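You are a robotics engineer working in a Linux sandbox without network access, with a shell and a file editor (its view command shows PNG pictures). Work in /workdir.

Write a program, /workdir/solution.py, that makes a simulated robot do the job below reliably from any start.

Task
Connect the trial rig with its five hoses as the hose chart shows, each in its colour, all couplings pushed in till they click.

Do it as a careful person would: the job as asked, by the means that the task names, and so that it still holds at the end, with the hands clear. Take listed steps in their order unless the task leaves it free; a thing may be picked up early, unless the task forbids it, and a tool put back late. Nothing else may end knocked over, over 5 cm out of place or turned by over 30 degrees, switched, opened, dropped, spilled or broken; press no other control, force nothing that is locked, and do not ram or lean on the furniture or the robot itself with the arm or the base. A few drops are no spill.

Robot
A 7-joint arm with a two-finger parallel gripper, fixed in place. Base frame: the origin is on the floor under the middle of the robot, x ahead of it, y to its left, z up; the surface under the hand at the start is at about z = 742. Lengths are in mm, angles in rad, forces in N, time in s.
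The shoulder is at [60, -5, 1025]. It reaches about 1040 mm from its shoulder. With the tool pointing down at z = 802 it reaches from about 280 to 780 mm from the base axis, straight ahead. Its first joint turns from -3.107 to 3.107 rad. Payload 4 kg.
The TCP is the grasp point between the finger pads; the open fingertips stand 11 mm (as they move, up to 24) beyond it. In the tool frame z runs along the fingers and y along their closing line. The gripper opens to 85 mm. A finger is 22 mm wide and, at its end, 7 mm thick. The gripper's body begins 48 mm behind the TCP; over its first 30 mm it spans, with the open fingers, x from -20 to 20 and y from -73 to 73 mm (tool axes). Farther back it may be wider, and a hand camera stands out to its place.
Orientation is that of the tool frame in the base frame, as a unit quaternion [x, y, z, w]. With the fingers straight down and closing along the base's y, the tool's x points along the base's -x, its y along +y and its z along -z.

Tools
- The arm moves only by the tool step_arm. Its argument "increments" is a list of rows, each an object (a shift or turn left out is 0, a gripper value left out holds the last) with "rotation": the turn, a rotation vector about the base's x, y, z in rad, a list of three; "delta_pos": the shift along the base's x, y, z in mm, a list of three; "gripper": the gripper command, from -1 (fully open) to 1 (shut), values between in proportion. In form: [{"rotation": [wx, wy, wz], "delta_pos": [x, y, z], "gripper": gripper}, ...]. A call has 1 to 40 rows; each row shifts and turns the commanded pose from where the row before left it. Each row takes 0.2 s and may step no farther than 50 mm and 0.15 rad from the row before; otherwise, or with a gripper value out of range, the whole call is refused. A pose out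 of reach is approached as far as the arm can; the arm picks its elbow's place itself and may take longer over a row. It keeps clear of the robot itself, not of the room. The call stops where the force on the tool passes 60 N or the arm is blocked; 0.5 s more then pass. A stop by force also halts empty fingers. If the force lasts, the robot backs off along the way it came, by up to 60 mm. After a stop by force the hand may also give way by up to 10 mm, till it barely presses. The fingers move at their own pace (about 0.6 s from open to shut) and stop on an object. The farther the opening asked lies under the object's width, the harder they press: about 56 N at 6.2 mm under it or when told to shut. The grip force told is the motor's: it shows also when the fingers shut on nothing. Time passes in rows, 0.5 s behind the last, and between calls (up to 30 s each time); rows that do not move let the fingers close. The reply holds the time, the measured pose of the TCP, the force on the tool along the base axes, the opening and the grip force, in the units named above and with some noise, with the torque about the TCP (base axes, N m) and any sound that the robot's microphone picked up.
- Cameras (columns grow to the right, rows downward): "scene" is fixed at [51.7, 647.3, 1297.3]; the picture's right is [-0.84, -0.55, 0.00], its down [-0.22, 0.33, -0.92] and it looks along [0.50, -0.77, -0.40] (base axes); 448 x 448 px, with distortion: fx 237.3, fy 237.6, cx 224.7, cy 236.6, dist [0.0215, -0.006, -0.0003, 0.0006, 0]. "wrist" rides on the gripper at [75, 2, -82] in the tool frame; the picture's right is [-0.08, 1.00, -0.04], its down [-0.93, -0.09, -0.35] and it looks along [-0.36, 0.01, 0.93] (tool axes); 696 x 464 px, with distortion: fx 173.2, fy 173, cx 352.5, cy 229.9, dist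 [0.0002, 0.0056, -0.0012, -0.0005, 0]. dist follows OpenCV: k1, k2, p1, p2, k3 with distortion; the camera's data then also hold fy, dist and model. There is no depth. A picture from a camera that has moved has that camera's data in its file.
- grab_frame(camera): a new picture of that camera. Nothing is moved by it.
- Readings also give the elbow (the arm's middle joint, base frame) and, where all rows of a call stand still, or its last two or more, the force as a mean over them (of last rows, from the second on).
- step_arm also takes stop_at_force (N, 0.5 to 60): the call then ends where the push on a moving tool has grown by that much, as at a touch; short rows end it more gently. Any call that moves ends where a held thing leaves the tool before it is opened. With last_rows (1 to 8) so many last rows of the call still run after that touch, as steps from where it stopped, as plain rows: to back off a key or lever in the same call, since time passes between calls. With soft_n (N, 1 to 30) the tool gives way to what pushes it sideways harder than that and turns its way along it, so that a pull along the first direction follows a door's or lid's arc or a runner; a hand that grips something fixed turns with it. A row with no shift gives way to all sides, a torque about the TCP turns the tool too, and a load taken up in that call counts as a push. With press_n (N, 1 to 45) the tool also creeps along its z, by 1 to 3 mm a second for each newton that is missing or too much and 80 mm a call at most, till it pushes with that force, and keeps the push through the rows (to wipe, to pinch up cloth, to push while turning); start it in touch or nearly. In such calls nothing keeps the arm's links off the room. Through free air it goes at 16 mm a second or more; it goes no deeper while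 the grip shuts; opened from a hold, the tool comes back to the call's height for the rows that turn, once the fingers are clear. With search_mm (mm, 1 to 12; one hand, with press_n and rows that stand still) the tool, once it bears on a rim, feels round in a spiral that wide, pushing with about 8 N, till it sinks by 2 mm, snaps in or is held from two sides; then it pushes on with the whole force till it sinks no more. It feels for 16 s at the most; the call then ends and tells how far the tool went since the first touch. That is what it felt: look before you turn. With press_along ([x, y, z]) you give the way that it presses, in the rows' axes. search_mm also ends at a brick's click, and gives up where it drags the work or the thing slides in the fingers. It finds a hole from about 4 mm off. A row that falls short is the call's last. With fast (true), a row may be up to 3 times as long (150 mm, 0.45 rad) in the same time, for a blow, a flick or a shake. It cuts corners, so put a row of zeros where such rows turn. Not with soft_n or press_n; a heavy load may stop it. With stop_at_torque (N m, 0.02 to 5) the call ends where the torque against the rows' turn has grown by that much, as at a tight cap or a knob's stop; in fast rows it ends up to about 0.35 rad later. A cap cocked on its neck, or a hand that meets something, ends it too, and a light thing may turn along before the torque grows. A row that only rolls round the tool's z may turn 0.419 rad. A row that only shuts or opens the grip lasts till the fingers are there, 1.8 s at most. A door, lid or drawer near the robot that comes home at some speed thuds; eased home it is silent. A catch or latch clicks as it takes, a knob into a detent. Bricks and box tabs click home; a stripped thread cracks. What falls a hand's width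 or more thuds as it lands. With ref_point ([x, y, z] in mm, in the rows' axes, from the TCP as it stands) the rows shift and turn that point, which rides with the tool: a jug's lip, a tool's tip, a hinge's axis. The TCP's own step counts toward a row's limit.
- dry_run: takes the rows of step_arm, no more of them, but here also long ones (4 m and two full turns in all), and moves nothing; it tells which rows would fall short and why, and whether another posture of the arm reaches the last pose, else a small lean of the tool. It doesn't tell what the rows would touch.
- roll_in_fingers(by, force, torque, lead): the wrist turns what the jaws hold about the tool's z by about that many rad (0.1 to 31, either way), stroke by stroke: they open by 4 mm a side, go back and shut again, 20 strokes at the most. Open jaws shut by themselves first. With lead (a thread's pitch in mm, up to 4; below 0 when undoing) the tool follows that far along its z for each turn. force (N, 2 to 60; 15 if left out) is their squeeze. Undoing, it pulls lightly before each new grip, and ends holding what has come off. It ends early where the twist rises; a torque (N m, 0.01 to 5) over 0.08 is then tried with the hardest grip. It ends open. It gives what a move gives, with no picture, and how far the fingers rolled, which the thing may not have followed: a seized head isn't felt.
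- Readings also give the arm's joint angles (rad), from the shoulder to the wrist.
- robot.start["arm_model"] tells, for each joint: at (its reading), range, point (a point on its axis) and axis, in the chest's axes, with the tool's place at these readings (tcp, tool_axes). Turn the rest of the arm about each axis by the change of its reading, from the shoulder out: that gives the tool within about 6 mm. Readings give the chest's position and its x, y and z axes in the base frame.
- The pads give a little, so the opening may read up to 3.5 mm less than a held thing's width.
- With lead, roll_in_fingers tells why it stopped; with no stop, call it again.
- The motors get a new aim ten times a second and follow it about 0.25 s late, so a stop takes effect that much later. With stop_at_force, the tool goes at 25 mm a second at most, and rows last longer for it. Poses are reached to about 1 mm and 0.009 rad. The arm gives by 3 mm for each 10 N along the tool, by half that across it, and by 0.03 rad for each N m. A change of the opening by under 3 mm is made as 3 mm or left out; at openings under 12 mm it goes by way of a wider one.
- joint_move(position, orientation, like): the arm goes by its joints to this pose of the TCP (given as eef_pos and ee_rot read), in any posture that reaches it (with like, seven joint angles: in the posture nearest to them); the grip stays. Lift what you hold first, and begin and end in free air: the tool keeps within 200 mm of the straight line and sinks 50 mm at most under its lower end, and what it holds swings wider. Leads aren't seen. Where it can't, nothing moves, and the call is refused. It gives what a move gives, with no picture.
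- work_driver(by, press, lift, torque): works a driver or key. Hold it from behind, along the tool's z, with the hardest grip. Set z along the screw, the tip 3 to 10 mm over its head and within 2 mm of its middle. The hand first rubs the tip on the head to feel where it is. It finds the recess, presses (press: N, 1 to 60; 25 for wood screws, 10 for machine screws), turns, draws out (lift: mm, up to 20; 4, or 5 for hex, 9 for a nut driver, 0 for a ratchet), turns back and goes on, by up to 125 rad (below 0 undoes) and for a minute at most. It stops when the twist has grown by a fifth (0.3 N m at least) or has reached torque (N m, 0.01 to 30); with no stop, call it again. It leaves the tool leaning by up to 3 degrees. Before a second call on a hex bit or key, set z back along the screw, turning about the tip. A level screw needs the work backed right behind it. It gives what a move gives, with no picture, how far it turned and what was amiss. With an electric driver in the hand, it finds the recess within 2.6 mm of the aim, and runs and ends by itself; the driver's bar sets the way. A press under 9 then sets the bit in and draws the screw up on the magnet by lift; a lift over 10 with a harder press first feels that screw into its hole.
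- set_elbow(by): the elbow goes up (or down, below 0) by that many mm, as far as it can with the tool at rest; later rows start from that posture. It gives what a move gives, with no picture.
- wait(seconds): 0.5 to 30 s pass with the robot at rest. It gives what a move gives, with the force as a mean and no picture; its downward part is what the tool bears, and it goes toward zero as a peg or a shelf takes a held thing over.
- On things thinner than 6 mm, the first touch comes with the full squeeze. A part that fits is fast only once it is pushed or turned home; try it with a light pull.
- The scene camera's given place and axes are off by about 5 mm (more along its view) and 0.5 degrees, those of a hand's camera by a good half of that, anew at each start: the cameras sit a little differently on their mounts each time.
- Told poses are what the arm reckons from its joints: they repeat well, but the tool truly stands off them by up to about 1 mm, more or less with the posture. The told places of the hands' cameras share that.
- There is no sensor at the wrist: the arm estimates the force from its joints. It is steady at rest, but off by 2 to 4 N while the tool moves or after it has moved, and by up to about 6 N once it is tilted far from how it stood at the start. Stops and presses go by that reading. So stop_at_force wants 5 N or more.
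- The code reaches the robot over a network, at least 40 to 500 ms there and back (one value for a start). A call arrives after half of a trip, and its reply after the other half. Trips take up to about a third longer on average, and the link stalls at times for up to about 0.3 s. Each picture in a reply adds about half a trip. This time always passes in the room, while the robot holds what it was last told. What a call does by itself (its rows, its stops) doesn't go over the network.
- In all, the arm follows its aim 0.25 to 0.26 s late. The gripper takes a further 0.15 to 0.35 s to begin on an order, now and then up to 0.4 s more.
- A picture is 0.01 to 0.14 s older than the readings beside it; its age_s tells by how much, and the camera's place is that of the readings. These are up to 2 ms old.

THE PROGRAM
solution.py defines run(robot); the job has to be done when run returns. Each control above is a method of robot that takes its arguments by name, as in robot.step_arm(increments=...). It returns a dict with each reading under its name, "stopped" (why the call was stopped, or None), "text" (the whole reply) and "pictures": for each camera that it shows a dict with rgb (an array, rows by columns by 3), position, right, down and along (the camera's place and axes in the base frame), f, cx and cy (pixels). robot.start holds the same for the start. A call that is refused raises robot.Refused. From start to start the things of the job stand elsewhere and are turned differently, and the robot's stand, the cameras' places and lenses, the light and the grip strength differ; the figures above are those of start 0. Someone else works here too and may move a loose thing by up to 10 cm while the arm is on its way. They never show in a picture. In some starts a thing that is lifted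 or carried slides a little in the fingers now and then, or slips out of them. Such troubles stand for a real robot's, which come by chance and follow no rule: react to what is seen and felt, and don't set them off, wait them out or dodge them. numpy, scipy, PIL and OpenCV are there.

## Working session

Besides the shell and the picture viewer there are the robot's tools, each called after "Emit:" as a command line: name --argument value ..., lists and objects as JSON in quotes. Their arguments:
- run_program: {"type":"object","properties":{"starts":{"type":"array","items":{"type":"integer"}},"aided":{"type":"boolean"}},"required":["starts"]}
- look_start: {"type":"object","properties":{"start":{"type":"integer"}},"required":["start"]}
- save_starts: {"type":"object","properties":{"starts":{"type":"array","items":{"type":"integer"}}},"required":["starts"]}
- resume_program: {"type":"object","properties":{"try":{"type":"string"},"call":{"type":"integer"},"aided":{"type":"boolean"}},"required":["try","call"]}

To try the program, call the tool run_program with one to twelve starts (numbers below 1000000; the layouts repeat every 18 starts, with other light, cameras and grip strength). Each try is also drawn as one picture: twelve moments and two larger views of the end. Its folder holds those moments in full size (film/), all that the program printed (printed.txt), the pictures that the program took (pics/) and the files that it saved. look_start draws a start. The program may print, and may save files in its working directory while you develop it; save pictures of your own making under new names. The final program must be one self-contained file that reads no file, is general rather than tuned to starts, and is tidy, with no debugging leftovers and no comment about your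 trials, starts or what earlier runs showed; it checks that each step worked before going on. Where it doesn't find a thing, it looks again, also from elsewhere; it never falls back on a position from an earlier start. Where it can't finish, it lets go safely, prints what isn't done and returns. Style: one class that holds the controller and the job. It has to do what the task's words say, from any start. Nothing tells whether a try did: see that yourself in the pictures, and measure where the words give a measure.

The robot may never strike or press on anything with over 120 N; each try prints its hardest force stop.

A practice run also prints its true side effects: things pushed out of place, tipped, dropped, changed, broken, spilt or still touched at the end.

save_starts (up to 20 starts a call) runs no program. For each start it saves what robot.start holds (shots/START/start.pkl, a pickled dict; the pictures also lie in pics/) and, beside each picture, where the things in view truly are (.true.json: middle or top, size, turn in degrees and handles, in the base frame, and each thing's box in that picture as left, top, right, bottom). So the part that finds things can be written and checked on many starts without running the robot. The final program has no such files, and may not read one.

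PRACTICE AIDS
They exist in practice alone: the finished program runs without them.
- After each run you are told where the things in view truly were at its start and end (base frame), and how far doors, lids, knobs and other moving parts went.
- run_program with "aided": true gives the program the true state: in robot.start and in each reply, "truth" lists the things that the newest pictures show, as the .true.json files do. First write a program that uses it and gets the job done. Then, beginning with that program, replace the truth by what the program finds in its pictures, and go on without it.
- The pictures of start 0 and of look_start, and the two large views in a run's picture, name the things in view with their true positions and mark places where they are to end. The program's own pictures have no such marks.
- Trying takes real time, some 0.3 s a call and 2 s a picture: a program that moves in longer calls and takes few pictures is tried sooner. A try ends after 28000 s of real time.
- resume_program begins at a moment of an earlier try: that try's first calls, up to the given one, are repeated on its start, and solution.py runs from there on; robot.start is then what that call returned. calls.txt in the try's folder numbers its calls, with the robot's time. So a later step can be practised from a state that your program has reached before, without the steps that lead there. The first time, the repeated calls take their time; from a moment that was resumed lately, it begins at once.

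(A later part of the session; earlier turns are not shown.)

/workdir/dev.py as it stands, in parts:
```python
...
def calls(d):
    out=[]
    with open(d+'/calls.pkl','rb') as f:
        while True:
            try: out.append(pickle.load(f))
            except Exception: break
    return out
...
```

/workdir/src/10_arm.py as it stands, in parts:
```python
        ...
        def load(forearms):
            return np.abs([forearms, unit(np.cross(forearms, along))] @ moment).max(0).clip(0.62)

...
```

```bash
cd /workdir && sed -n 860,1190p solution.py
```

```text
        self.set_opening(0)
        position, axes = self.pose()
        grip['width'] = self.reading['opening']
        grip['depth'] += (position - hand[0]) @ axes[:, 2]
        return -4 < grip['width'] - 2 * grip['radius'] < 2.5

    def holds(self, grip):
        return 'width' in grip and self.reading['opening'] > max(grip['width'] - 4.5, 2.5)

    def carry(self, grip, *poses, **options):
        """Move the held part through poses, nose up where they are far. Returns whether it got there, still held."""
        path = []
        for pose in np.array(poses, float):
            rises = np.arange(0, max(0.52 + pose[2] / 500 - grip['lean'] + pose[4], 0.01), 0.03)
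            hand = self.first_in_reach(self.hand_at(grip, pose - [0, 0, 0, 0, rise]) for rise in rises)
            path.append(self.within_reach(hand))
        return self.move(*path, **options) and self.holds(grip)

    def way_out(self, grip):
        """The nearest pose from which the part just taken rises clear of the rig and of the hoses above it."""
        position, axes = self.pose()
        now = np.r_[0, 0, 0, wrap(np.arctan2(-axes[0, 1], axes[1, 1]) - self.yaw), 0]
        now[:3] = self.rig_axes() @ (position - self.hand_at(grip, now)[0]) + [0, 0, 6]
        now[1] = max(now[1], 45)
        balls = self.other_hoses(grip['end']['colour'])
        balls = balls[balls[:, 2] > now[2] + 4]

        def cost(pose):
            apart = np.linalg.norm(self.along(pose, self.OUTLINE[0])[:, None, :2] - balls[:, :2], axis=-1)
            caught = np.max(self.OUTLINE[1][:, None] + balls[:, 3] + 3 - apart, initial=0)
            pushed = np.max(-self.clearance(self.hand_at(grip, pose), 16, balls), initial=0)
            return np.linalg.norm(pose - now) + 10 * (caught + pushed)

        return min((now + [s, t, 0, 0, 0] for s in range(-36, 37, 6) for t in (0, 12, 24)), key=cost)

    def fly(self, grip, s, t, wholly, turn=0.0):
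        """Lift a hose, wholly or only its end, and bring it over a place."""
        out = self.way_out(grip)
        if not self.carry(grip, out, out + [0, 8, max(5, self.HOP_HEIGHT - out[2]), 0, 0], pace=16, stop_at_force=14):
            return False
        if not wholly:
            return self.carry(grip, [s, t, self.HOP_HEIGHT, turn, 0], pace=16, stop_at_force=14)
        self.take_posture()
        aloft = [out[0], np.clip(out[1], 55, 110), self.CARRY_HEIGHT, out[3], 0]
        if not self.carry(grip, aloft, pace=16, stop_at_force=20):
            return False
        self.take_posture()
        return self.carry(grip, [s, t, self.CARRY_HEIGHT, turn, 0], pace=20)

    def let_go(self, grip):
        """Open the hand, after lowering what it still holds up high, and draw it back."""
        position, axes = self.aim = self.pose()
        _, t, h = self.to_rig(position)
        if h > self.HOP_HEIGHT and self.holds(grip):
            self.move((position + [0, max(0, 70 - t), 35 - h] @ self.rig_axes(), axes), pace=10, stop_at_force=15)
        self.set_opening(2 * grip['radius'] + 10)
        clear = self.within_reach(self.drawn_back(self.aim, 60))
        self.move(clear, self.within_reach((clear[0] + UP * max(0, 150 - self.to_rig(clear[0])[2]), clear[1])), pace=20)

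    def park(self, grip, s, t, wholly):
        """Lay the held hose down with its coupling at s, t."""
        turn = np.copysign(self.MOST_TURN, grip['pose'][3]) * grip['backward']
        behind, clear = min(grip['behind'], 120), max(t, self.NOSE + 6)
        if not (self.fly(grip, s, clear, wholly, turn) and self.carry(grip, [s, clear + behind, 40, turn, 0], pace=14)):
            return False
        self.carry(grip, [s, clear + behind, 11, turn, 0], [s, t + behind, 10, turn, 0], pace=4, stop_at_force=8)
        return self.holds(grip)

    def plug(self, grip, port):
        """Bring the held coupling to its port, unless it is in there, and push it in. Returns whether it stays in."""
        loose = grip['end']['port'] is None
        if loose and not (self.cover(grip) > 9 and self.bring(grip, port)):
            return False
        self.brace()
        self.pushes[port] += not loose
        return (not loose or self.enter(grip, port)) and self.push_home(grip, port)

    def bring(self, grip, port):
        """Carry a coupling up to its port, so that a free other end lands near the rig beside it.

        Returns whether it is there and still sits well enough in the fingers.
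        """
        mouth, end = self.ports[port], grip['end']
        lies_ready = self.weak_grip and np.linalg.norm(end['pose'][:2] - [mouth, 40]) < 35
        if self.is_loose(end['colour']) and not lies_ready:
            narrow = any(0 < (self.ports[other] - mouth) * end['side'] < 120 for other in self.clicked)
            s = mouth - end['side'] * (25 if narrow else 5)
            descent = [[s, t, h, 0, 0] for t, h in ((15, 280), (15, 220), (55, 130), (50, self.HOP_HEIGHT))]
            landed = self.fly(grip, s, 55, True) and self.carry(grip, *descent, pace=12)
        else:
            landed = self.fly(grip, mouth, 50, False)
        above = self.shoot()
        if not (landed and self.carry(grip, self.at_port(port, [0, 8, 0]), pace=5, stop_at_force=15)):
            return False
        self.regauge(grip, [above, self.shoot()])
        return grip['lean'] - grip['shift'] / 30 > 0.12 and self.cover(grip) > 7

    def at_port(self, port, offset):
        """The pose of a coupling whose tip is at an offset (s, t, h) from a port's mouth."""
        return np.r_[self.port_place(port) + offset + [0, self.size * self.NOSE, 0], 0, 0]

    def tip_offset(self, grip, port):
        """The offset (s, t, h) of the held coupling's tip from a port's mouth."""
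        (position, axes), (flush, flush_axes) = self.pose(), self.hand_at(grip, self.at_port(port, 0))
        mouth = self.to_base(self.port_place(port))
        return self.rig_axes() @ (position + axes @ flush_axes.T @ (mouth - flush) - mouth)

    def enter(self, grip, port):
        """Dab the tip at the port, round its middle, till it goes in. Rubbing would turn it in the fingers."""
        way = heading(self.yaw)
        for s, h in self.DABS:
            if not self.carry(grip, self.at_port(port, [s, 4, h]), pace=5):
                return False
            self.settle()
            for stroke, depth in ((11, 2.0), (4, 3.3)):
                self.move((self.aim[0] + stroke * way, self.aim[1]), pace=2)
                if -self.tip_offset(grip, port)[1] < depth:
                    break
            else:
                return True
            self.move((self.aim[0] - 11 * way, self.aim[1]), pace=4)
        return False

    def push_home(self, grip, port):
        """Push the coupling on till it clicks, else try it with a light pull. Returns whether it stays in.

        The hand gives way to the sides and is turned against the arm's sag, since a tilted nose wedges in the bore.
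        Whenever the coupling sticks, the hand nods a little farther, and in the end it pushes harder.
        """
        way, mouth = heading(self.yaw), self.to_base(self.port_place(port))
        nods = np.array([0, -1, -2, -1, 0, 1, 2, 3, 4, 3, 1, -1, -3, -4, -3, -1])
        stages = [(push, size * nod) for push, size in self.PUSHES for nod in nods]
        entry = offset = self.tip_offset(grip, port)
        for _ in range(70):
            slid = -offset[1] > self.size * self.NIPPLE + min(-grip['shift'] - 0.5, 7) or not self.holds(grip)
            if self.click_heard or slid or not stages:
                break
            (position, axes), (push, nod), force = self.pose(), stages[0], np.array(self.reading['wrist_force'])
            turn = Rotation.from_matrix(hand_axes(self.yaw, grip['lean'] + nod) @ axes.T).as_rotvec().clip(-0.07, 0.07)
            drift = offset - entry
            s, _, h = np.clip(0.2 * self.rig_axes() @ force - drift + np.clip(drift, -1.2, 1.2), -1.5, 1.5)
            shift = [s, -np.clip(0.5 * (push + force @ way), -4, 4), h] @ self.rig_axes()
            self.step([{'delta_pos': (shift + np.cross(turn, position - mouth)).tolist(), 'rotation': turn.tolist()}])
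            before, offset = offset, self.tip_offset(grip, port)
            if before[1] - offset[1] < 0.5 and -force @ way > 0.8 * push - 5:
                stages.pop(0)
        self.move(self.pose(), pace=8)
        return self.click_heard or not self.move((self.aim[0] - 22 * way, self.aim[1]), pace=2, stop_at_force=6)
    # ----------------------------------------------------------------- plan

    def make_plan(self):
        """Order the hoses so that each one's free end comes to lie clear of the couplings plugged in before.

        The plan lists each colour with the ports that may be plugged first. It is built from the last hose backward.
        """
        left, self.plan = list(range(len(self.COLOURS))), []
        while left:
            rooms = {}
            for colour in left:
                taken = self.ports[[port for other in left if other != colour for port in self.links[other]]]
                rests = self.ports[self.links[colour]] + [self.LEG_GAP, -self.LEG_GAP]
                rooms[colour] = np.min(np.abs(rests[:, None] - taken), 1, initial=45)
            colour = max(left, key=lambda colour: (rooms[colour].max(), self.links[colour][1]))
            self.plan.insert(0, (colour, self.links[colour][rooms[colour] == rooms[colour].max()]))
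            left.remove(colour)

    def undone(self):
        return [entry for entry in self.plan if not self.clicked.issuperset(self.links[entry[0]])]

    def is_loose(self, colour):
        return colour in self.bodies and all(end['port'] is None for end in self.ends if end['colour'] == colour) \
            and self.clicked.isdisjoint(self.links[colour])

    def in_the_way(self, colour):
        """The loose hoses that have to be moved before this one is plugged in."""
        low, high = self.ports[self.links[colour]]
        found = set()
        for other, body in self.bodies.items():
            s, t, _, radius = body.T
            inside = np.minimum(s - low, high - s) + np.where(radius > self.HOSE_RADIUS, 25, 0)
            if other != colour and self.is_loose(other) and ((inside > 0) & (t < 230)).any():
                found.add(other)
        for _ in self.COLOURS:
            for end in self.ends:
                if end['colour'] == colour or end['colour'] in found:
                    found |= set(filter(self.is_loose, self.overlaid(end)))
        return {other for other in found if self.parked.count(other) < 4}

    def free_place(self, grip):
        """Where (s, t) to lay a hose so that it doesn't hinder those before it, and whether it is lifted wholly.

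        A hose that is plugged in at one end goes beside that end, its nose between two units so that it stays there.
        """
        end = grip['end']
        colour, side = end['colour'], end['side']
        if not self.is_loose(colour):
            return end['body'][-1, 0] - side * 54, 18, False
        undone = [other for other, _ in self.undone()]
        before = undone[:undone.index(colour)]
        stretches = [self.ports[self.links[other]] + [-25, 25] for other in before]

        def cost(s):
            low, high = sorted([s - side * 20, s + side * 110])
            beyond = max(self.bench_span[0] + 30 - low, high - self.bench_span[1] + 30, 0)
            beyond += 30 - min(30, *(self.spare_reach(*self.hand_at(grip, [at, 70, 10, 0, 0])) for at in (low, high)))
            crowd = sum(max(0, np.minimum(body[:, 0] - low, high - body[:, 0]).max() + 28)
                        * (0.8 if other in undone[len(before):] else 2)
                        for other, body in self.bodies.items() if other != colour)
            hinders = sum(max(0, min(high - a, b - low, 30) + 5) * weight
                          for (a, b), weight in zip(stretches, (4, 0.5, 0.33, 0.25)))
            return 5 * beyond + crowd + hinders + abs(s - end['pose'][0]) / 200

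        return min(np.arange(*self.bench_span, 5), key=cost), 70, True

    def best_plug(self, colour, first_ports):
        """The best grip and the port for the next end of a hose, or None."""
        ends = [end for end in self.ends if end['colour'] == colour]
        free = [port for port in self.links[colour] if port not in self.clicked]
        choices = []
        for end in ends:
            if end['port'] in free:
                return self.shoulder_grip(end), end['port']
            port = free[0 if end['side'] > 0 else -1]
            ready = port in first_ports and (end['plain'] or self.parked.count(colour) > 2)
            # Each laying down that hasn't helped allows a tighter grip, each miss at this place a less tight one.
            least_gap = min(1.5 * self.tries_at(self.along(end['pose'], -6)) - 1.2 * self.parked.count(colour), -0.5)
            if end['port'] is None and (ready or not self.is_loose(colour)):
                choices += [(grip, port) for grip in self.grips(end) if grip['true'] and grip['gap'] > least_gap
                            and self.spare_reach(*self.hand_at(grip, self.at_port(port, [0, -34, 0]))) > 12]
        return min(choices, key=lambda choice: choice[0]['cost'], default=None)

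    def best_park(self, colours):
        """The best grip by which to move one of some hoses, or None."""
        choices = []
        for end in self.ends:
            if end['colour'] in colours and end['port'] is None:
                burden = sum(self.overlaid(end).values())
                choices += [(grip, grip['cost'] + burden) for grip in self.grips(end)]
        return min(choices, key=lambda choice: choice[1], default=[None])[0]

    def try_park(self, grip):
        """Take a hose and lay it in a better place. Returns whether it lies there."""
        place = self.free_place(grip)
        placed = self.take(grip) and self.park(grip, *place)
        if placed:
            self.parked.append(grip['end']['colour'])
        return placed

    def try_plug(self, grip, port):
        """Take a coupling and plug it in, else lay it down again. Returns whether it clicked."""
        self.click_heard = False
        if self.take(grip) and not self.plug(grip, port) and self.holds(grip):
            if self.weak_grip and self.is_loose(grip['end']['colour']):
                # The hanging hose tips its coupling in a weak grip; from before the port a low lift will do.
                self.park(grip, self.ports[port], 40, False)
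            else:
                self.park(grip, *self.free_place(grip))
        if self.click_heard:
            self.clicked.add(port)
        return self.click_heard

    def advance(self):
        """Do the one next thing: lay a hose out of the way, or plug an end in. A hose that stays unfound goes last."""
        colour, first_ports = self.undone()[0]
        movers = self.in_the_way(colour)
        choice = None if movers else self.best_plug(colour, first_ports)
        grip = choice[0] if choice else self.best_park(movers or {colour})
        if grip is None:
            self.idle += 1
            if self.idle % 3 == 0:
                self.plan.sort(key=lambda entry: entry[0] == colour)
            return
        spot = self.along(grip['pose'], grip['shift'])
        try:
            if not (self.try_plug(*choice) if choice else self.try_park(grip)):
                self.misses.append(spot)
        finally:
            self.let_go(grip)

    def review(self):
        """Bring the list of latched ports up to date with what the survey shows."""
        for colour, ports in enumerate(self.links):
            ends = [end for end in self.ends if end['colour'] == colour and end['whole']]
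            if ends:
                self.clicked -= set(ports) - {end['port'] for end in ends}
            for end in ends:
                flush = end['pose'][1] < self.size * self.SLEEVE_HALF + 3
                if end['port'] in ports and flush and self.pushes[end['port']] > 3:
                    self.clicked.add(end['port'])

    def connect(self):
        """Look and act in turn, till a look shows every hose in its ports."""
        low, high = -60.0, self.ports[-1] + 60
        for _ in range(self.ROUNDS):
            self.survey(low, high)
            self.review()
            if not self.undone() or self.idle >= self.IDLE_ROUNDS:
                return
            if len(self.ends) < self.PORTS and high - low < self.ports[-1] + 480:
                low, high = -160.0, self.ports[-1] + 330
                continue
            self.advance()
            spread = np.concatenate([body[:, 0] for body in self.bodies.values()]
                                    + [self.to_rig(self.pose()[0])[0] + [-60, 60]])
            low, high = max(min(spread.min(), -30), -160), max(spread.max(), self.ports[-1] + 30)

    def withdraw(self):
        """Open the hand and raise it clear of the work."""
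        position, axes = self.aim = self.pose()
        self.move(self.within_reach((position + UP * max(0, 220 - self.to_rig(position)[2]), axes)), opening=self.WIDE)

    def run(self):
        try:
            self.take_posture()
            if not self.find_rig():
                print('The row of ports was not found.')
            elif not self.read_chart():
                print('The hose chart could not be read.')
            else:
                self.make_plan()
                self.connect()
        except self.robot.Refused as refusal:
            print(f'The robot refused a move: {refusal}')
        self.withdraw()
        for colour, name in enumerate(self.COLOURS):
            if self.links is None or not self.clicked.issuperset(self.links[colour]):
                print(f'Not done: the {name} hose is not connected at both ends.')


def run(robot):
    HoseJob(robot).run()
```

```bash
cd /workdir && head -40 runs/022_start1803/calls.txt; wc -l runs/022_start18*/calls.txt; for i in runs/022_start18*; do tail -n1 $i/calls.txt; done
```

```text
1 13.2 s joint_move
2 14.4 s step_arm
3 14.5 s grab_frame
4 16.3 s step_arm
5 16.4 s grab_frame
6 18.8 s step_arm
7 18.9 s grab_frame
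8 20.7 s step_arm
9 20.8 s grab_frame
10 23.6 s step_arm
11 23.7 s grab_frame
12 26.1 s step_arm
13 26.2 s grab_frame
14 29.1 s step_arm
15 29.2 s grab_frame
16 32.4 s step_arm
17 32.5 s grab_frame
18 34.8 s step_arm
19 34.9 s grab_frame
20 38.5 s step_arm
21 38.6 s grab_frame
22 40.4 s step_arm
23 40.5 s grab_frame
24 44.6 s step_arm
25 44.7 s grab_frame
26 47.3 s step_arm
27 47.4 s grab_frame
28 49.6 s step_arm
29 49.7 s grab_frame
30 52.3 s step_arm
31 52.4 s grab_frame
32 55.2 s step_arm
33 55.3 s grab_frame
34 57.6 s step_arm
35 57.7 s grab_frame
36 60.3 s step_arm
37 60.4 s grab_frame
38 63.0 s step_arm
39 63.1 s grab_frame
40 65.4 s step_arm
   675 runs/022_start1800/calls.txt
   868 runs/022_start1801/calls.txt
   814 runs/022_start1802/calls.txt
   878 runs/022_start1803/calls.txt
   858 runs/022_start1804/calls.txt
   807 runs/022_start1805/calls.txt
   670 runs/022_start1806/calls.txt
   752 runs/022_start1807/calls.txt
   720 runs/022_start1808/calls.txt
  7042 total
675 1115.2 s step_arm
868 1613.2 s step_arm
814 1481.4 s step_arm
878 1524.8 s step_arm
858 1623.7 s step_arm
807 1332.0 s step_arm
670 1120.7 s step_arm
752 1395.8 s step_arm
720 1267.4 s step_arm
```

View /workdir/runs/022_start1803/film.png

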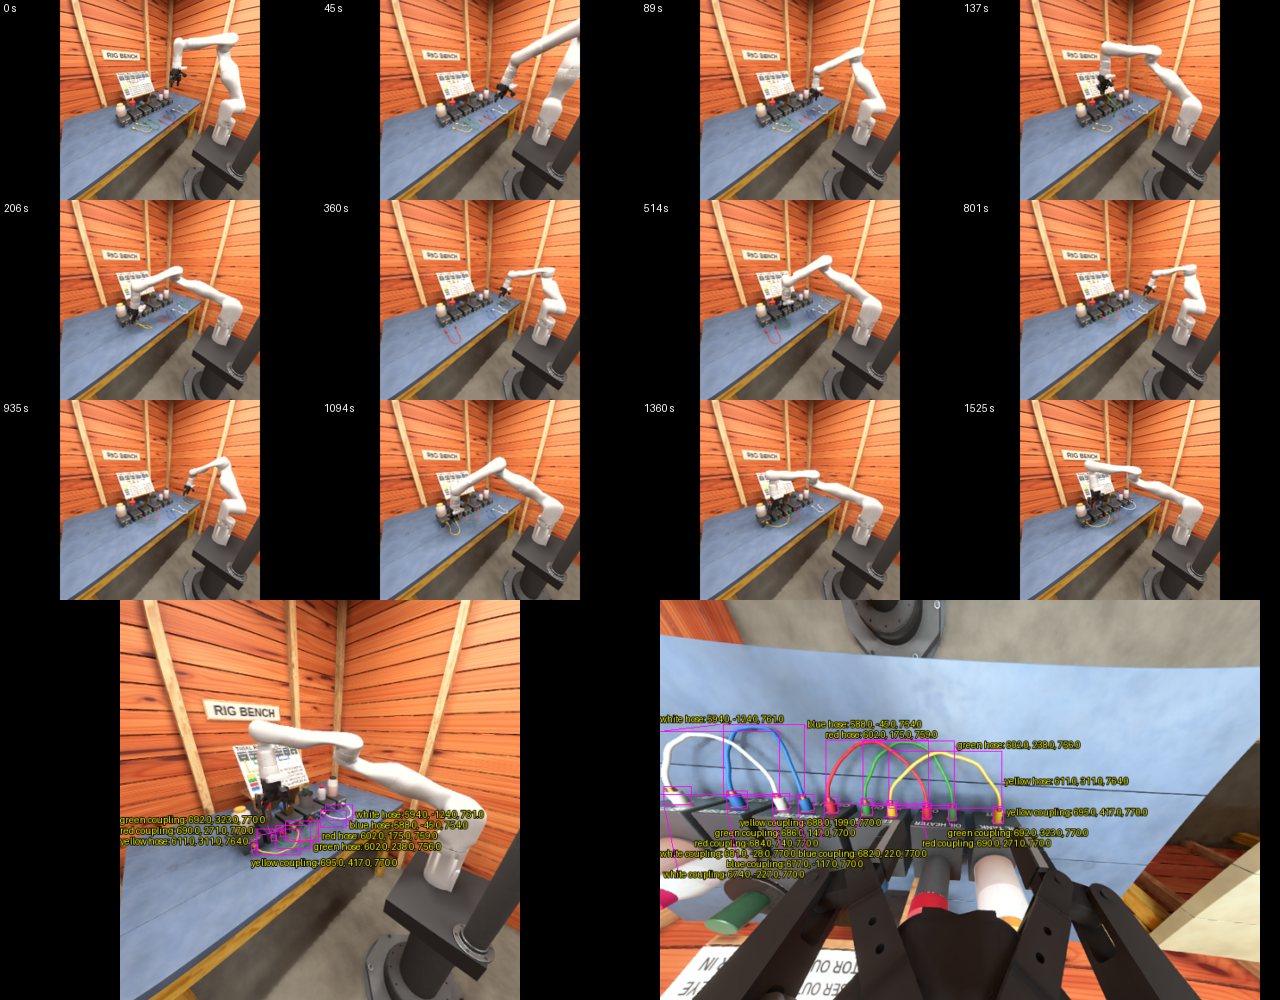

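```bash
cd /workdir && md5sum solution.py && ls runs/022_start1803/pics | head -8; ls runs/022_start1803/pics | wc -l; ls runs/022_start1803/film; cat runs/022_start1803/pics/$(ls runs/022_start1803/pics | grep json | sed -n 20p); echo; awk '{print $4}' runs/022_start1803/calls.txt | sort | uniq -c; awk 'NF>4' runs/022_start1803/calls.txt | head; cat build.py; cat rec.py; cat devc.py | head -80; cat exp.py
```

```text
b72d21230eed2b3fce2bbe456bdcba02  solution.py
000_scene.json
000_scene.png
000_wrist.json
000_wrist.png
004_wrist.json
004_wrist.png
006_wrist.json
006_wrist.png
542
00_0s.png
01_45s.png
02_89s.png
03_137s.png
04_206s.png
05_360s.png
06_514s.png
07_801s.png
08_935s.png
09_1094s.png
10_1360s.png
11_1525s.png
{"position": [504.9, 99.2, 934.0], "right": [0.0152, 0.9983, -0.0567], "down": [0.3358, 0.0483, 0.9407], "along": [0.9418, -0.0335, -0.3344], "f": 172.5, "cx": 342.3, "cy": 233.6, "fy": 172.5, "dist": [-0.0015, 0.0037, -0.0007, -0.0016, 0], "model": "radial", "age_s": 0.12}
    269 grab_frame
      1 joint_move
     17 set_elbow
    591 step_arm
import sys,glob
core=''.join(open(f).read() for f in sorted(glob.glob('/workdir/src/*.py')))
open('/workdir/core.py','w').write(core)
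extra=''.join(open('/workdir/'+f).read() for f in sys.argv[1:])
open('/workdir/solution.py','w').write(core+('\n\n'+extra if extra else ''))
import pickle, time, traceback, sys, signal
def _hung(*a): raise RuntimeError('hung')
signal.signal(signal.SIGVTALRM, _hung)
class Rec:
    def __init__(self, robot, start=None):
        self._r = robot; self.start = start or robot.start; self.Refused = robot.Refused
        self.f = open('calls.pkl', 'wb'); self.n = 0; self.truth = robot.start.get('truth')
        self._put('start', {}, self.start)
    def _put(self, name, kw, r):
        st = [f.name for f in traceback.extract_stack()[:-2] if f.filename.endswith('solution.py')]
        r = dict(r); r['pictures'] = {k: dict(p, rgb=cv2.imencode('.png', np.asarray(p['rgb']))[1]) for k, p in r.get('pictures', {}).items()}
        pickle.dump((self.n, name, kw, r, st), self.f); self.f.flush()
    def note(self, **kw):
        pickle.dump((self.n, 'note', kw, {}, []), self.f); self.f.flush()
    def __getattr__(self, name):
        def call(**kw):
            signal.setitimer(signal.ITIMER_VIRTUAL, 200)
            try: r = getattr(self._r, name)(**kw); self.n += 1
            except self.Refused as e:
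                with open('log.txt', 'a') as f: print('[%d t0]' % self.n, 'REFUSED', name, str(e)[:100], file=f)
                raise
            self.truth = r.get('truth')
            self._put(name, kw, r)
            return r
        return call
class Dev(HoseJob):
    ROUNDS = 34
    def log(self, *a):
        with open('log.txt', 'a') as f: print('[%d t%d]' % (self.robot.n, self.reading['time_s']), *a, file=f)
        self.fails += 'FAIL' in str(a)
    def make_plan(self):
        super().make_plan()
        self.robot.note(ports=self.ports, origin=self.origin, yaw=self.yaw, eye_error=self.eye_error, links=self.links, plan=self.plan)
        self.log('plan', [(self.COLOURS[c], self.links[c].tolist()) for c, l in self.plan], 'f', self.robot.start['pictures']['wrist']['f'])
    def survey(self, low, high):
        if self.fails >= self.MAXF or len(self.parked) > 13: raise KeyboardInterrupt
        n = self.robot.n; super().survey(low, high)
        self.robot.note(survey=(n, low, high), ends=self.ends, bodies=self.bodies, bench_span=self.bench_span, clicked=set(self.clicked), parked=list(self.parked), misses=list(self.misses))
        bad = [self.COLOURS[c] for c in range(5) if sum(e['colour'] == c and e['whole'] for e in self.ends) < 2]
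        if bad: self.log('survey: not whole', bad)
    def take(self, grip):
        n = self.robot.n; ok = super().take(grip)
        self.robot.note(take=n, grip=grip, ok=ok)
        self.log('take', self.COLOURS[grip['end']['colour']], np.round(grip['pose'][:3]), np.round(grip['pose'][3:], 2), ' '.join('%s %.1f' % (k[:3], grip.get(k, -1)) for k in ('shift', 'behind', 'lean', 'opening', 'gap', 'width')), 'F%d' % self.reading['gripper_force'], 'ok' if ok else 'FAIL %s' % self.reading['stopped'])
        return ok
    def regauge(self, grip, views):
        old = dict(grip); super().regauge(grip, views)
        self.robot.note(regauge=old, grip=grip)
        if old['depth'] != grip['depth']: self.log('    regauge', ' '.join('%s %.2f>%.2f' % (k, old[k], grip[k]) for k in ('lean', 'shift', 'depth')))
    def park(self, grip, s, t, wholly):
        ok = super().park(grip, s, t, wholly); self.log('  park', round(s), t, 'ok' if ok else 'FAIL %s' % self.reading['stopped']); return ok
    def plug(self, grip, port):
        n = self.robot.n; ok = super().plug(grip, port)
        self.robot.note(plug=n, port=port, ok=ok, grip=grip)
        self.log('  plug', port, 'peak %d' % self.peak, 'ok' if self.click_heard else 'FAIL %s' % self.reading['stopped'], self.robot.n - self.n0); return ok
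    def push_home(self, grip, port):
        self.peak = 0; self.n0 = self.robot.n; return super().push_home(grip, port)
    def enter(self, grip, port):
        n = self.robot.n; ok = super().enter(grip, port)
        if self.robot.n - n > 5 or not ok: self.log('    dabs', (self.robot.n - n) // 5, ok, np.round(self.tip_offset(grip, port), 1))
        return ok
    peak = n0 = fails = 0
    MAXF = 14
    def step(self, rows, **kw):
        ok = super().step(rows, **kw); r = self.reading['stopped'] or (not ok and 'SHORT ' + str(self.reading['joint angles'])); self.peak = max(self.peak, np.linalg.norm(self.reading['wrist_force']))
        if 'search_mm' in kw: self.log('    search', self.reading.get('the tool went since the first touch'), (r or '')[18:50])
        elif r: self.log('    STOP', r[:90])
        if self.reading.get('heard') not in (None, 'snap'): self.log('    HEARD', self.reading['heard'])
        return ok
def run(robot):
    t = time.time(); j = Dev(Rec(robot))
    try: j.run()
    except KeyboardInterrupt: print('aborted')
    print('clicked', len(j.clicked), 'parked', len(j.parked), 'misses', len(j.misses), 'wall', round(time.time() - t))
```

```bash
cd /workdir && cat > seq.py <<'E'
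import sys,json,glob
d=sys.argv[1]
L=[l.split() for l in open(d+'/calls.txt')]
pics=sorted(glob.glob(d+'/pics/*_wrist.json'),key=lambda f:int(f.split('/')[-1].split('_')[0]))[1:]
t0=0;k=0;out=[];run=[]
for l in L:
    n,t,name=int(l[0]),float(l[1]),l[3]
    if name=='grab_frame':
        p=json.load(open(pics[k]))['position'];f=pics[k].split('/')[-1][:-11];k+=1
        if len(run)>2: print('  ',' '.join(run)); print(n,t,'pic',f,p)
        run=[]
    else: run.append(('%d:'%n if not run else '')+('' if name=='step_arm' else name[4:5].upper())+'%.1f'%(t-t0))
    t0=t
E
python3 seq.py runs/022_start1803
```

```text
   73:2.7 2.4 0.8 0.8 2.0 1.2 3.5 9.9 6.6 4.6 2.4 1.2 2.1 5.0
87 159.1 pic 109 [440.2, 466.6, 979.8]
   108:1.7 2.6 0.8 0.7 2.0 1.2 3.5 9.9 8.8 0.9 4.6 2.4 1.2 2.0 6.6
123 242.0 pic 151 [443.8, 475.4, 982.7]
   148:1.9 2.4 0.8 0.7 2.0 1.5 3.5 10.4 4.5 4.6 2.4 1.2 2.4 1.4
162 318.4 pic 194 [424.5, 528.5, 981.8]
   189:2.4 2.4 0.8 0.8 2.0 1.4 3.6 E1.1 9.9 7.1 5.5
200 397.6 pic 235 [542.8, 330.5, 879.4]
   203:E2.1 1.0 0.8 0.9 1.8 1.2 0.8 0.8 0.8 0.8 1.0 1.6 1.6 1.6 2.0
218 419.1 pic 254 [442.2, 470.7, 980.2]
   241:13.3 1.8 2.4 0.8 0.7 2.0 1.5 0.7 0.8 0.8 0.8 0.8 0.8 1.0 0.8 1.2 2.1 E1.7 2.3
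260 478.0 pic 298 [443.0, 466.3, 981.6]
   285:2.5 2.5 0.8 0.8 2.0 1.2 3.9 4.4
293 532.5 pic 333 [535.9, 149.5, 878.6]
   296:E1.3 0.7 0.8 0.8 1.8 1.2 0.8 0.8 0.9 1.2 1.8 2.8
308 550.1 pic 349 [442.3, 476.3, 980.9]
   333:2.4 2.6 1.5 0.8 2.0 1.2 3.6 9.7 2.6 5.4
343 618.3 pic 386 [538.8, 278.2, 877.3]
   346:E1.4 1.0 0.8 0.8 1.8 1.2 0.8 0.8 0.8 0.9 1.0 1.2 1.0 2.0 2.1
361 638.6 pic 404 [442.7, 472.8, 979.5]
   384:11.8 1.8 2.4 0.8 0.8 2.0 1.1 0.9 0.8 0.8 0.8 0.8 0.8 1.2 0.8 1.2 1.8 E1.5 1.8
403 693.4 pic 448 [440.9, 454.4, 980.3]
   428:1.6 2.4 0.8 0.8 2.0 1.6 3.9 5.1
436 745.2 pic 482 [534.8, 75.5, 878.4]
   439:0.8 0.8 0.8 1.8 1.2 0.8 0.8 0.8 1.6 1.8 3.8
450 762.9 pic 497 [441.9, 438.5, 981.8]
   475:2.4 2.4 0.8 0.8 2.2 1.1 4.2 9.9 8.6 1.4 5.5
486 840.2 pic 534 [543.5, 443.0, 879.3]
   489:E2.3 1.1 0.8 0.8 1.8 1.1 0.8 0.8 0.8 0.8 1.0 3.0 2.5 E1.4 9.9 8.6 1.0 4.6 2.4 1.6 1.8 6.4
511 898.4 pic 561 [440.7, 444.8, 979.9]
   536:2.6 2.4 1.6 0.8 1.9 1.2 3.4 9.9 8.8 1.3 5.2
547 974.8 pic 598 [549.5, 444.8, 882.5]
   550:E1.7 1.6 0.7 0.9 1.8 1.2 0.8 0.8 0.8 1.0 1.2 2.4 E1.2 1.6
564 995.4 pic 616 [442.9, 505.0, 978.6]
   589:2.1 2.4 0.7 0.8 2.0 1.6 4.2 1.5 1.2 3.0 1.0 2.2 1.4
602 1054.5 pic 655 [439.9, 441.5, 978.7]
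   621:1.9 2.6 0.7 0.8 2.0 1.2 4.3 7.4
629 1101.6 pic 683 [533.8, 199.0, 876.8]
   632:0.9 0.8 0.8 1.7 1.2 0.8 0.8 0.8 1.8 1.2 0.8 0.8 1.0 1.6 2.3 E1.1 3.2
649 1125.9 pic 703 [442.4, 473.3, 980.0]
   668:2.2 2.6 0.8 0.7 2.0 1.3 3.4 10.0 1.6 4.6 2.4 1.2 2.2 4.2
682 1197.5 pic 737 [441.6, 448.5, 981.5]
   701:1.9 2.3 0.8 0.8 2.0 1.2 3.5 E1.4 9.9 1.6 5.6
712 1257.9 pic 768 [528.2, -121.6, 878.9]
   715:E1.5 1.0 0.8 0.8 1.7 1.2 0.8 0.8 0.8 1.2 1.8 5.0
727 1277.9 pic 783 [444.1, 467.9, 982.9]
   748:1.7 2.4 0.8 0.8 2.0 1.4 3.7 3.0
756 1323.9 pic 813 [532.8, 22.2, 880.2]
   759:E1.5 1.0 0.8 0.8 1.8 1.2 0.8 0.8 0.8 1.2 1.7 3.2
771 1342.2 pic 828 [440.4, 439.7, 980.5]
   792:1.7 2.4 1.5 0.8 2.0 1.2 3.5 9.9 1.6 5.4
802 1403.9 pic 860 [521.3, -253.9, 878.5]
   805:E1.2 0.8 0.7 0.8 1.9 1.1 0.8 0.8 0.8 1.6 1.8 5.4
817 1424.6 pic 875 [442.1, 451.0, 982.3]
   838:2.7 2.3 0.8 0.8 2.0 1.2 3.6 5.4
846 1476.1 pic 905 [524.7, -30.8, 869.5]
   849:E1.3 0.8 0.8 0.8 1.8 1.1 0.8 0.8 0.8 1.6 2.0 3.6
861 1495.0 pic 920 [443.3, 461.5, 980.4]
```

Emit:
run_program --starts '[1809,1810,1811,1812,1813,1814,1815,1816,1817]' --aided false

```text
start 1809: the program ran to its end; ended at 1314 s after 698 calls; force stops 0; side effects: none; picture: runs/023_start1809/film.png
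truly, at the start (base frame, mm): yellow hose middle [349.0, 542.0, 743.0]; yellow coupling middle [446.0, 546.0, 748.0], turned -102.0 degrees; yellow coupling middle [442.0, 519.0, 748.0], turned -91.0 degrees; green hose middle [320.0, 408.0, 743.0]; green coupling middle [421.0, 404.0, 748.0], turned -110.0 degrees; green coupling middle [401.0, 347.0, 748.0], turned -110.0 degrees; red hose middle [298.0, 234.0, 743.0]; red coupling middle [393.0, 283.0, 748.0], turned -80.0 degrees; red coupling middle [396.0, 199.0, 748.0], turned -90.0 degrees; blue hose middle [305.0, 93.0, 749.0]; blue coupling middle [391.0, 129.0, 750.0], turned 126.0 degrees; blue coupling middle [395.0, 105.0, 748.0], turned 83.0 degrees; white hose middle [382.0, -10.0, 743.0]; white coupling middle [472.0, 34.0, 748.0], turned -82.0 degrees; white coupling middle [484.0, -22.0, 748.0], turned -80.0 degrees
truly, at the end (base frame, mm): yellow hose middle [431.0, 467.0, 775.0]; yellow coupling middle [504.0, 583.0, 778.0], turned -85.0 degrees; yellow coupling middle [520.0, 365.0, 779.0], turned -86.0 degrees; green hose middle [431.0, 394.0, 764.0]; green coupling middle [511.0, 489.0, 778.0], turned -85.0 degrees; green coupling middle [525.0, 313.0, 778.0], turned -86.0 degrees; red hose middle [448.0, 113.0, 764.0]; red coupling middle [534.0, 189.0, 778.0], turned -85.0 degrees; red coupling middle [545.0, 50.0, 778.0], turned -86.0 degrees; blue hose middle [438.0, 332.0, 771.0]; blue coupling middle [530.0, 241.0, 778.0], turned 94.0 degrees; blue coupling middle [515.0, 437.0, 778.0], turned 96.0 degrees; white hose middle [462.0, 33.0, 768.0]; white coupling middle [538.0, 138.0, 778.0], turned -85.0 degrees; white coupling middle [554.0, -60.0, 778.0], turned -87.0 degrees

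start 1810: the program ran to its end; ended at 1204 s after 630 calls; force stops 0; side effects: none; picture: runs/023_start1810/film.png
truly, at the start (base frame, mm): yellow hose middle [304.0, 366.0, 737.0]; yellow coupling middle [369.0, 445.0, 741.0], turned -59.0 degrees; yellow coupling middle [413.0, 362.0, 741.0], turned -86.0 degrees; green hose middle [374.0, 194.0, 737.0]; green coupling middle [427.0, 275.0, 741.0], turned -53.0 degrees; green coupling middle [462.0, 242.0, 741.0], turned -43.0 degrees; red hose middle [447.0, 96.0, 737.0]; red coupling middle [524.0, 164.0, 741.0], turned -66.0 degrees; red coupling middle [543.0, 114.0, 741.0], turned -59.0 degrees; blue hose middle [349.0, -14.0, 737.0]; blue coupling middle [441.0, 20.0, 741.0], turned -84.0 degrees; blue coupling middle [442.0, -3.0, 741.0], turned -67.0 degrees; white hose middle [395.0, -137.0, 737.0]; white coupling middle [498.0, -125.0, 741.0], turned -104.0 degrees; white coupling middle [471.0, -216.0, 741.0], turned -119.0 degrees
truly, at the end (base frame, mm): yellow hose middle [473.0, 344.0, 764.0]; yellow coupling middle [553.0, 453.0, 771.0], turned -88.0 degrees; yellow coupling middle [554.0, 234.0, 771.0], turned -91.0 degrees; green hose middle [467.0, 271.0, 756.0]; green coupling middle [553.0, 358.0, 770.0], turned -89.0 degrees; green coupling middle [554.0, 183.0, 771.0], turned -91.0 degrees; red hose middle [470.0, 208.0, 760.0]; red coupling middle [553.0, 308.0, 770.0], turned -88.0 degrees; red coupling middle [554.0, 108.0, 771.0], turned -91.0 degrees; blue hose middle [463.0, -12.0, 756.0]; blue coupling middle [554.0, 58.0, 771.0], turned -89.0 degrees; blue coupling middle [555.0, -81.0, 771.0], turned -91.0 degrees; white hose middle [471.0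, -92.0, 762.0]; white coupling middle [553.0, 9.0, 771.0], turned -89.0 degrees

start 1811: the program ran to its end; ended at 1332 s after 683 calls; force stops 0; side effects: none; picture: runs/023_start1811/film.png
truly, at the start (base frame, mm): yellow hose middle [455.0, 540.0, 748.0]; yellow coupling middle [529.0, 471.0, 752.0], turned -152.0 degrees; yellow coupling middle [478.0, 445.0, 752.0], turned -146.0 degrees; green hose middle [402.0, 360.0, 748.0]; green coupling middle [512.0, 399.0, 752.0], turned -90.0 degrees; green coupling middle [462.0, 257.0, 753.0], turned -134.0 degrees; red hose middle [360.0, 192.0, 748.0]; red coupling middle [456.0, 194.0, 752.0], turned -108.0 degrees; red coupling middle [452.0, 157.0, 752.0], turned -93.0 degrees; blue hose middle [469.0, 79.0, 748.0]; blue coupling middle [569.0, 80.0, 752.0], turned -107.0 degrees; blue coupling middle [552.0, 22.0, 752.0], turned -107.0 degrees; white hose middle [418.0, -93.0, 748.0]; white coupling middle [495.0, -26.0, 752.0], turned -66.0 degrees; white coupling middle [514.0, -78.0, 752.0], turned -60.0 degrees
truly, at the end (base frame, mm): yellow hose middle [500.0, 392.0, 775.0]; yellow coupling middle [576.0, 505.0, 781.0], turned -86.0 degrees; yellow coupling middle [585.0, 286.0, 782.0], turned -88.0 degrees; green hose middle [503.0, 257.0, 771.0]; green coupling middle [582.0, 360.0, 782.0], turned -86.0 degrees; green coupling middle [591.0, 160.0, 782.0], turned -88.0 degrees; red hose middle [497.0, 320.0, 767.0]; red coupling middle [580.0, 411.0, 782.0], turned -87.0 degrees; red coupling middle [587.0, 236.0, 782.0], turned -89.0 degrees; blue hose middle [504.0, 37.0, 768.0]; blue coupling middle [593.0, 111.0, 782.0], turned -86.0 degrees; blue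 coupling middle [599.0, -29.0, 782.0], turned -88.0 degrees; white hose middle [516.0, -42.0, 773.0]; white coupling middle [595.0, 62.0, 782.0], turned -87.0 degrees; white coupling middle [603.0, -138.0, 782.0], turned -89.0 degrees

start 1812: the program ran to its end; ended at 1171 s after 689 calls; force stops 0; side effects: none; picture: runs/023_start1812/film.png
truly, at the start (base frame, mm): yellow hose middle [377.0, 487.0, 734.0]; yellow coupling middle [474.0, 457.0, 739.0], turned -124.0 degrees; yellow coupling middle [441.0, 408.0, 739.0], turned -124.0 degrees; green hose middle [455.0, 359.0, 735.0]; green coupling middle [559.0, 370.0, 739.0], turned -107.0 degrees; green coupling middle [541.0, 312.0, 739.0], turned -107.0 degrees; red hose middle [439.0, 194.0, 735.0]; red coupling middle [537.0, 198.0, 739.0], turned -103.0 degrees; red coupling middle [534.0, 168.0, 739.0], turned -91.0 degrees; blue hose middle [436.0, -41.0, 735.0]; blue coupling middle [508.0, 31.0, 739.0], turned -62.0 degrees; blue coupling middle [535.0, -23.0, 739.0], turned -62.0 degrees; white hose middle [339.0, -85.0, 737.0]; white coupling middle [446.0, -55.0, 740.0], turned -91.0 degrees; white coupling middle [420.0, -155.0, 739.0], turned -110.0 degrees
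truly, at the end (base frame, mm): yellow hose middle [538.0, 375.0, 764.0]; yellow coupling middle [626.0, 479.0, 770.0], turned -92.0 degrees; yellow coupling middle [613.0, 262.0, 771.0], turned -94.0 degrees; green hose middle [528.0, 297.0, 757.0]; green coupling middle [621.0, 386.0, 770.0], turned -92.0 degrees; green coupling middle [611.0, 208.0, 770.0], turned -94.0 degrees; red hose middle [527.0, 240.0, 760.0]; red coupling middle [618.0, 333.0, 770.0], turned -92.0 degrees; red coupling middle [607.0, 138.0, 770.0], turned -93.0 degrees; blue hose middle [507.0, 21.0, 756.0]; blue coupling middle [604.0, 85.0, 770.0], turned -92.0 degrees; blue coupling middle [596.0, -54.0, 770.0], turned -94.0 degrees; white hose middle [510.0, -61.0, 760.0]; white coupling middle [601.0, 33.0, 770.0], turned -94.0 degrees; white coupling middle [590.0, -164.0, 770.0], turned -94.0 degrees

start 1813: the program ran to its end; ended at 1188 s after 682 calls; force stops 0; side effects: none; picture: runs/023_start1813/film.png
truly, at the start (base frame, mm): yellow hose middle [451.0, 500.0, 753.0]; yellow coupling middle [553.0, 500.0, 757.0], turned -117.0 degrees; yellow coupling middle [529.0, 430.0, 757.0], turned -108.0 degrees; green hose middle [431.0, 321.0, 753.0]; green coupling middle [532.0, 327.0, 757.0], turned -104.0 degrees; green coupling middle [517.0, 268.0, 757.0], turned -104.0 degrees; red hose middle [350.0, 135.0, 753.0]; red coupling middle [411.0, 228.0, 757.0], turned -52.0 degrees; red coupling middle [461.0, 126.0, 757.0], turned -75.0 degrees; blue hose middle [399.0, 10.0, 756.0]; blue coupling middle [484.0, 59.0, 757.0], turned -77.0 degrees; blue coupling middle [497.0, 1.0, 757.0], turned -77.0 degrees; white hose middle [318.0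, 11.0, 753.0]; white coupling middle [414.0, 43.0, 757.0], turned -89.0 degrees; white coupling middle [415.0, -17.0, 757.0], turned -89.0 degrees
truly, at the end (base frame, mm): yellow hose middle [489.0, 399.0, 781.0]; yellow coupling middle [574.0, 505.0, 788.0], turned -91.0 degrees; yellow coupling middle [565.0, 286.0, 788.0], turned -93.0 degrees; green hose middle [479.0, 326.0, 773.0]; green coupling middle [570.0, 411.0, 788.0], turned -92.0 degrees; green coupling middle [562.0, 234.0, 788.0], turned -94.0 degrees; red hose middle [479.0, 265.0, 777.0]; red coupling middle [568.0, 359.0, 788.0], turned -92.0 degrees; red coupling middle [560.0, 162.0, 788.0], turned -93.0 degrees; blue hose middle [464.0, 44.0, 776.0]; blue coupling middle [557.0, 110.0, 788.0], turned -91.0 degrees; blue coupling middle [552.0, -30.0, 788.0], turned -93.0 degrees; white hose middle [467.0, -37.0, 780.0]; white coupling middle [555.0, 59.0, 788.0], turned -92.0 degrees; white coupling middle [547.0, -139.0, 788.0], turned -93.0 degrees

start 1814: the program ran to its end; ended at 1270 s after 668 calls; force stops 0; side effects: none; picture: runs/023_start1814/film.png
truly, at the start (base frame, mm): yellow hose middle [489.0, 503.0, 740.0]; yellow coupling middle [590.0, 514.0, 744.0], turned -101.0 degrees; yellow coupling middle [578.0, 455.0, 744.0], turned -101.0 degrees; green hose middle [443.0, 350.0, 740.0]; green coupling middle [542.0, 389.0, 744.0], turned -87.0 degrees; green coupling middle [536.0, 306.0, 744.0], turned -95.0 degrees; red hose middle [505.0, 169.0, 740.0]; red coupling middle [596.0, 187.0, 744.0], turned -98.0 degrees; red coupling middle [606.0, 163.0, 744.0], turned -80.0 degrees; blue hose middle [462.0, 26.0, 740.0]; blue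 coupling middle [521.0, 119.0, 744.0], turned -52.0 degrees; blue coupling middle [575.0, 11.0, 744.0], turned -82.0 degrees; white hose middle [416.0, -62.0, 740.0]; white coupling middle [517.0, -50.0, 744.0], turned -95.0 degrees; white coupling middle [505.0, -97.0, 744.0], turned -94.0 degrees
truly, at the end (base frame, mm): yellow hose middle [548.0, 398.0, 768.0]; yellow coupling middle [624.0, 510.0, 774.0], turned -87.0 degrees; yellow coupling middle [633.0, 291.0, 774.0], turned -88.0 degrees; green hose middle [550.0, 262.0, 763.0]; green coupling middle [630.0, 364.0, 774.0], turned -87.0 degrees; green coupling middle [639.0, 166.0, 774.0], turned -89.0 degrees; red hose middle [552.0, 41.0, 759.0]; red coupling middle [641.0, 115.0, 774.0], turned -87.0 degrees; red coupling middle [647.0, -24.0, 774.0], turned -88.0 degrees; blue hose middle [545.0, 323.0, 759.0]; blue coupling middle [628.0, 416.0, 774.0], turned -87.0 degrees; blue coupling middle [636.0, 240.0, 774.0], turned -88.0 degrees; white hose middle [563.0, -39.0, 765.0]; white coupling middle [643.0, 65.0, 774.0], turned -87.0 degrees; white coupling middle [652.0, -134.0, 774.0], turned -88.0 degrees

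start 1815: the program ran to its end; ended at 1303 s after 682 calls; force stops 0; side effects: none; picture: runs/023_start1815/film.png
truly, at the start (base frame, mm): yellow hose middle [408.0, 443.0, 743.0]; yellow coupling middle [492.0, 502.0, 745.0], turned -72.0 degrees; yellow coupling middle [509.0, 446.0, 745.0], turned -71.0 degrees; green hose middle [417.0, 383.0, 743.0]; green coupling middle [511.0, 354.0, 746.0], turned -128.0 degrees; green coupling middle [485.0, 309.0, 745.0], turned -122.0 degrees; red hose middle [467.0, 211.0, 741.0]; red coupling middle [561.0, 241.0, 745.0], turned -90.0 degrees; red coupling middle [567.0, 184.0, 745.0], turned -91.0 degrees; blue hose middle [489.0, 120.0, 741.0]; blue coupling middle [587.0, 91.0, 745.0], turned -124.0 degrees; blue coupling middle [553.0, 41.0, 745.0], turned -124.0 degrees; white hose middle [417.0, -30.0, 741.0]; white coupling middle [510.0, -20.0, 746.0], turned -116.0 degrees; white coupling middle [513.0, -68.0, 745.0], turned -94.0 degrees
truly, at the end (base frame, mm): yellow hose middle [534.0, 431.0, 770.0]; yellow coupling middle [616.0, 539.0, 776.0], turned -89.0 degrees; yellow coupling middle [615.0, 321.0, 776.0], turned -90.0 degrees; green hose middle [530.0, 295.0, 766.0]; green coupling middle [615.0, 393.0, 776.0], turned -89.0 degrees; green coupling middle [614.0, 197.0, 776.0], turned -91.0 degrees; red hose middle [527.0, 358.0, 761.0]; red coupling middle [615.0, 446.0, 776.0], turned -89.0 degrees; red coupling middle [615.0, 268.0, 776.0], turned -91.0 degrees; blue hose middle [521.0, 75.0, 764.0]; blue coupling middle [614.0, 144.0, 776.0], turned -90.0 degrees; blue coupling middle [614.0, 5.0, 776.0], turned -91.0 degrees; white hose middle [529.0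, -7.0, 768.0]; white coupling middle [614.0, 93.0, 776.0], turned -90.0 degrees

start 1816: the program ran to its end; ended at 1425 s after 845 calls; force stops 0; side effects: none; picture: runs/023_start1816/film.png
truly, at the start (base frame, mm): yellow hose middle [424.0, 642.0, 745.0]; yellow coupling middle [533.0, 631.0, 750.0], turned -114.0 degrees; yellow coupling middle [476.0, 550.0, 750.0], turned -130.0 degrees; green hose middle [383.0, 317.0, 748.0]; green coupling middle [482.0, 380.0, 750.0], turned -76.0 degrees; green coupling middle [468.0, 236.0, 750.0], turned -115.0 degrees; red hose middle [435.0, 296.0, 745.0]; red coupling middle [524.0, 344.0, 750.0], turned -78.0 degrees; red coupling middle [536.0, 286.0, 750.0], turned -78.0 degrees; blue hose middle [402.0, 69.0, 746.0]; blue coupling middle [481.0, 132.0, 750.0], turned -69.0 degrees; blue coupling middle [503.0, 74.0, 750.0], turned -70.0 degrees; white hose middle [428.0, 42.0, 748.0]; white coupling middle [525.0, 20.0, 750.0], turned -120.0 degrees; white coupling middle [503.0, -23.0, 750.0], turned -114.0 degrees
truly, at the end (base frame, mm): yellow hose middle [507.0, 485.0, 772.0]; yellow coupling middle [594.0, 590.0, 779.0], turned -92.0 degrees; yellow coupling middle [581.0, 371.0, 779.0], turned -93.0 degrees; green hose middle [496.0, 350.0, 769.0]; green coupling middle [586.0, 444.0, 779.0], turned -92.0 degrees; green coupling middle [574.0, 246.0, 780.0], turned -95.0 degrees; red hose middle [475.0, 132.0, 765.0]; red coupling middle [571.0, 196.0, 779.0], turned -92.0 degrees; red coupling middle [563.0, 56.0, 779.0], turned -94.0 degrees; blue hose middle [497.0, 413.0, 764.0]; blue coupling middle [589.0, 496.0, 779.0], turned -93.0 degrees; blue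 coupling middle [578.0, 321.0, 779.0], turned -95.0 degrees; white hose middle [479.0, 52.0, 769.0]; white coupling middle [568.0, 146.0, 779.0], turned -93.0 degrees; white coupling middle [557.0, -53.0, 779.0], turned -94.0 degrees

start 1817: the program ran to its end; ended at 1106 s after 663 calls; force stops 0; side effects: none; picture: runs/023_start1817/film.png
truly, at the start (base frame, mm): yellow hose middle [463.0, 335.0, 745.0]; yellow coupling middle [535.0, 416.0, 749.0], turned -64.0 degrees; yellow coupling middle [570.0, 323.0, 749.0], turned -72.0 degrees; green hose middle [420.0, 180.0, 747.0]; green coupling middle [513.0, 232.0, 749.0], turned -79.0 degrees; green coupling middle [516.0, 139.0, 749.0], turned -94.0 degrees; red hose middle [455.0, 135.0, 745.0]; red coupling middle [554.0, 155.0, 749.0], turned -96.0 degrees; red coupling middle [548.0, 96.0, 749.0], turned -96.0 degrees; blue hose middle [475.0, 53.0, 748.0]; blue coupling middle [568.0, 10.0, 749.0], turned -133.0 degrees; blue coupling middle [513.0, -44.0, 749.0], turned -141.0 degrees; white hose middle [430.0, -198.0, 745.0]; white coupling middle [529.0, -167.0, 749.0], turned -93.0 degrees; white coupling middle [522.0, -245.0, 749.0], turned -97.0 degrees
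truly, at the end (base frame, mm): yellow hose middle [534.0, 318.0, 772.0]; yellow coupling middle [615.0, 427.0, 779.0], turned -90.0 degrees; yellow coupling middle [612.0, 207.0, 778.0], turned -91.0 degrees; green hose middle [525.0, 246.0, 765.0]; green coupling middle [614.0, 332.0, 779.0], turned -90.0 degrees; green coupling middle [611.0, 157.0, 779.0], turned -92.0 degrees; red hose middle [516.0, -36.0, 765.0]; red coupling middle [609.0, 32.0, 778.0], turned -90.0 degrees; red coupling middle [607.0, -108.0, 778.0], turned -91.0 degrees; blue hose middle [528.0, 183.0, 769.0]; blue coupling middle [613.0, 282.0, 778.0], turned -89.0 degrees; blue coupling middle [609.0, 82.0, 779.0], turned -92.0 degrees; white hose middle [522.0, -116.0, 769.0]; white coupling middle [608.0, -17.0, 779.0], turned -90.0 degrees; white coupling middle [604.0, -217.0, 778.0], turned -93.0 degrees
```

```bash
cd /workdir && wc -c runs/02[23]_start18*/printed.txt && cat > chk.py <<'E'
import sys,json,glob,cv2,numpy as np
out=[]
for d in sys.argv[2:]:
    pics=sorted(glob.glob(d+'/pics/*_wrist.json'),key=lambda f:int(f.split('/')[-1].split('_')[0]))[1:]
    J=[json.load(open(p)) for p in pics]
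    k=[i for i,j in enumerate(J) if j['position'][2]>1100 and j['along'][0]>0.8][0]
    c=cv2.rotate(cv2.imread(pics[k][:-4]+'png'),cv2.ROTATE_180)
    c=cv2.resize(c[205:385,230:470],(480,360),interpolation=cv2.INTER_CUBIC)
    last=[cv2.resize(cv2.rotate(cv2.imread(pics[i][:-4]+'png'),cv2.ROTATE_180)[160:400,140:560],(630,360),interpolation=cv2.INTER_CUBIC) for i in (-1,-4)]
    row=np.hstack([c]+last);cv2.putText(row,d[-4:],(5,25),0,0.9,(255,0,255),2);out.append(row)
cv2.imwrite(sys.argv[1],np.vstack(out))
E
python3 chk.py /tmp/chk1.png runs/022_start1808 runs/023_start1809 runs/023_start1810 && python3 chk.py /tmp/chk2.png runs/023_start181[1-3] && python3 chk.py /tmp/chk3.png runs/023_start181[4-7]
```

```text
0 runs/022_start1800/printed.txt
0 runs/022_start1801/printed.txt
0 runs/022_start1802/printed.txt
0 runs/022_start1803/printed.txt
0 runs/022_start1804/printed.txt
0 runs/022_start1805/printed.txt
0 runs/022_start1806/printed.txt
0 runs/022_start1807/printed.txt
0 runs/022_start1808/printed.txt
0 runs/023_start1809/printed.txt
0 runs/023_start1810/printed.txt
0 runs/023_start1811/printed.txt
0 runs/023_start1812/printed.txt
0 runs/023_start1813/printed.txt
0 runs/023_start1814/printed.txt
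0 runs/023_start1815/printed.txt
0 runs/023_start1816/printed.txt
0 runs/023_start1817/printed.txt
0 total
```

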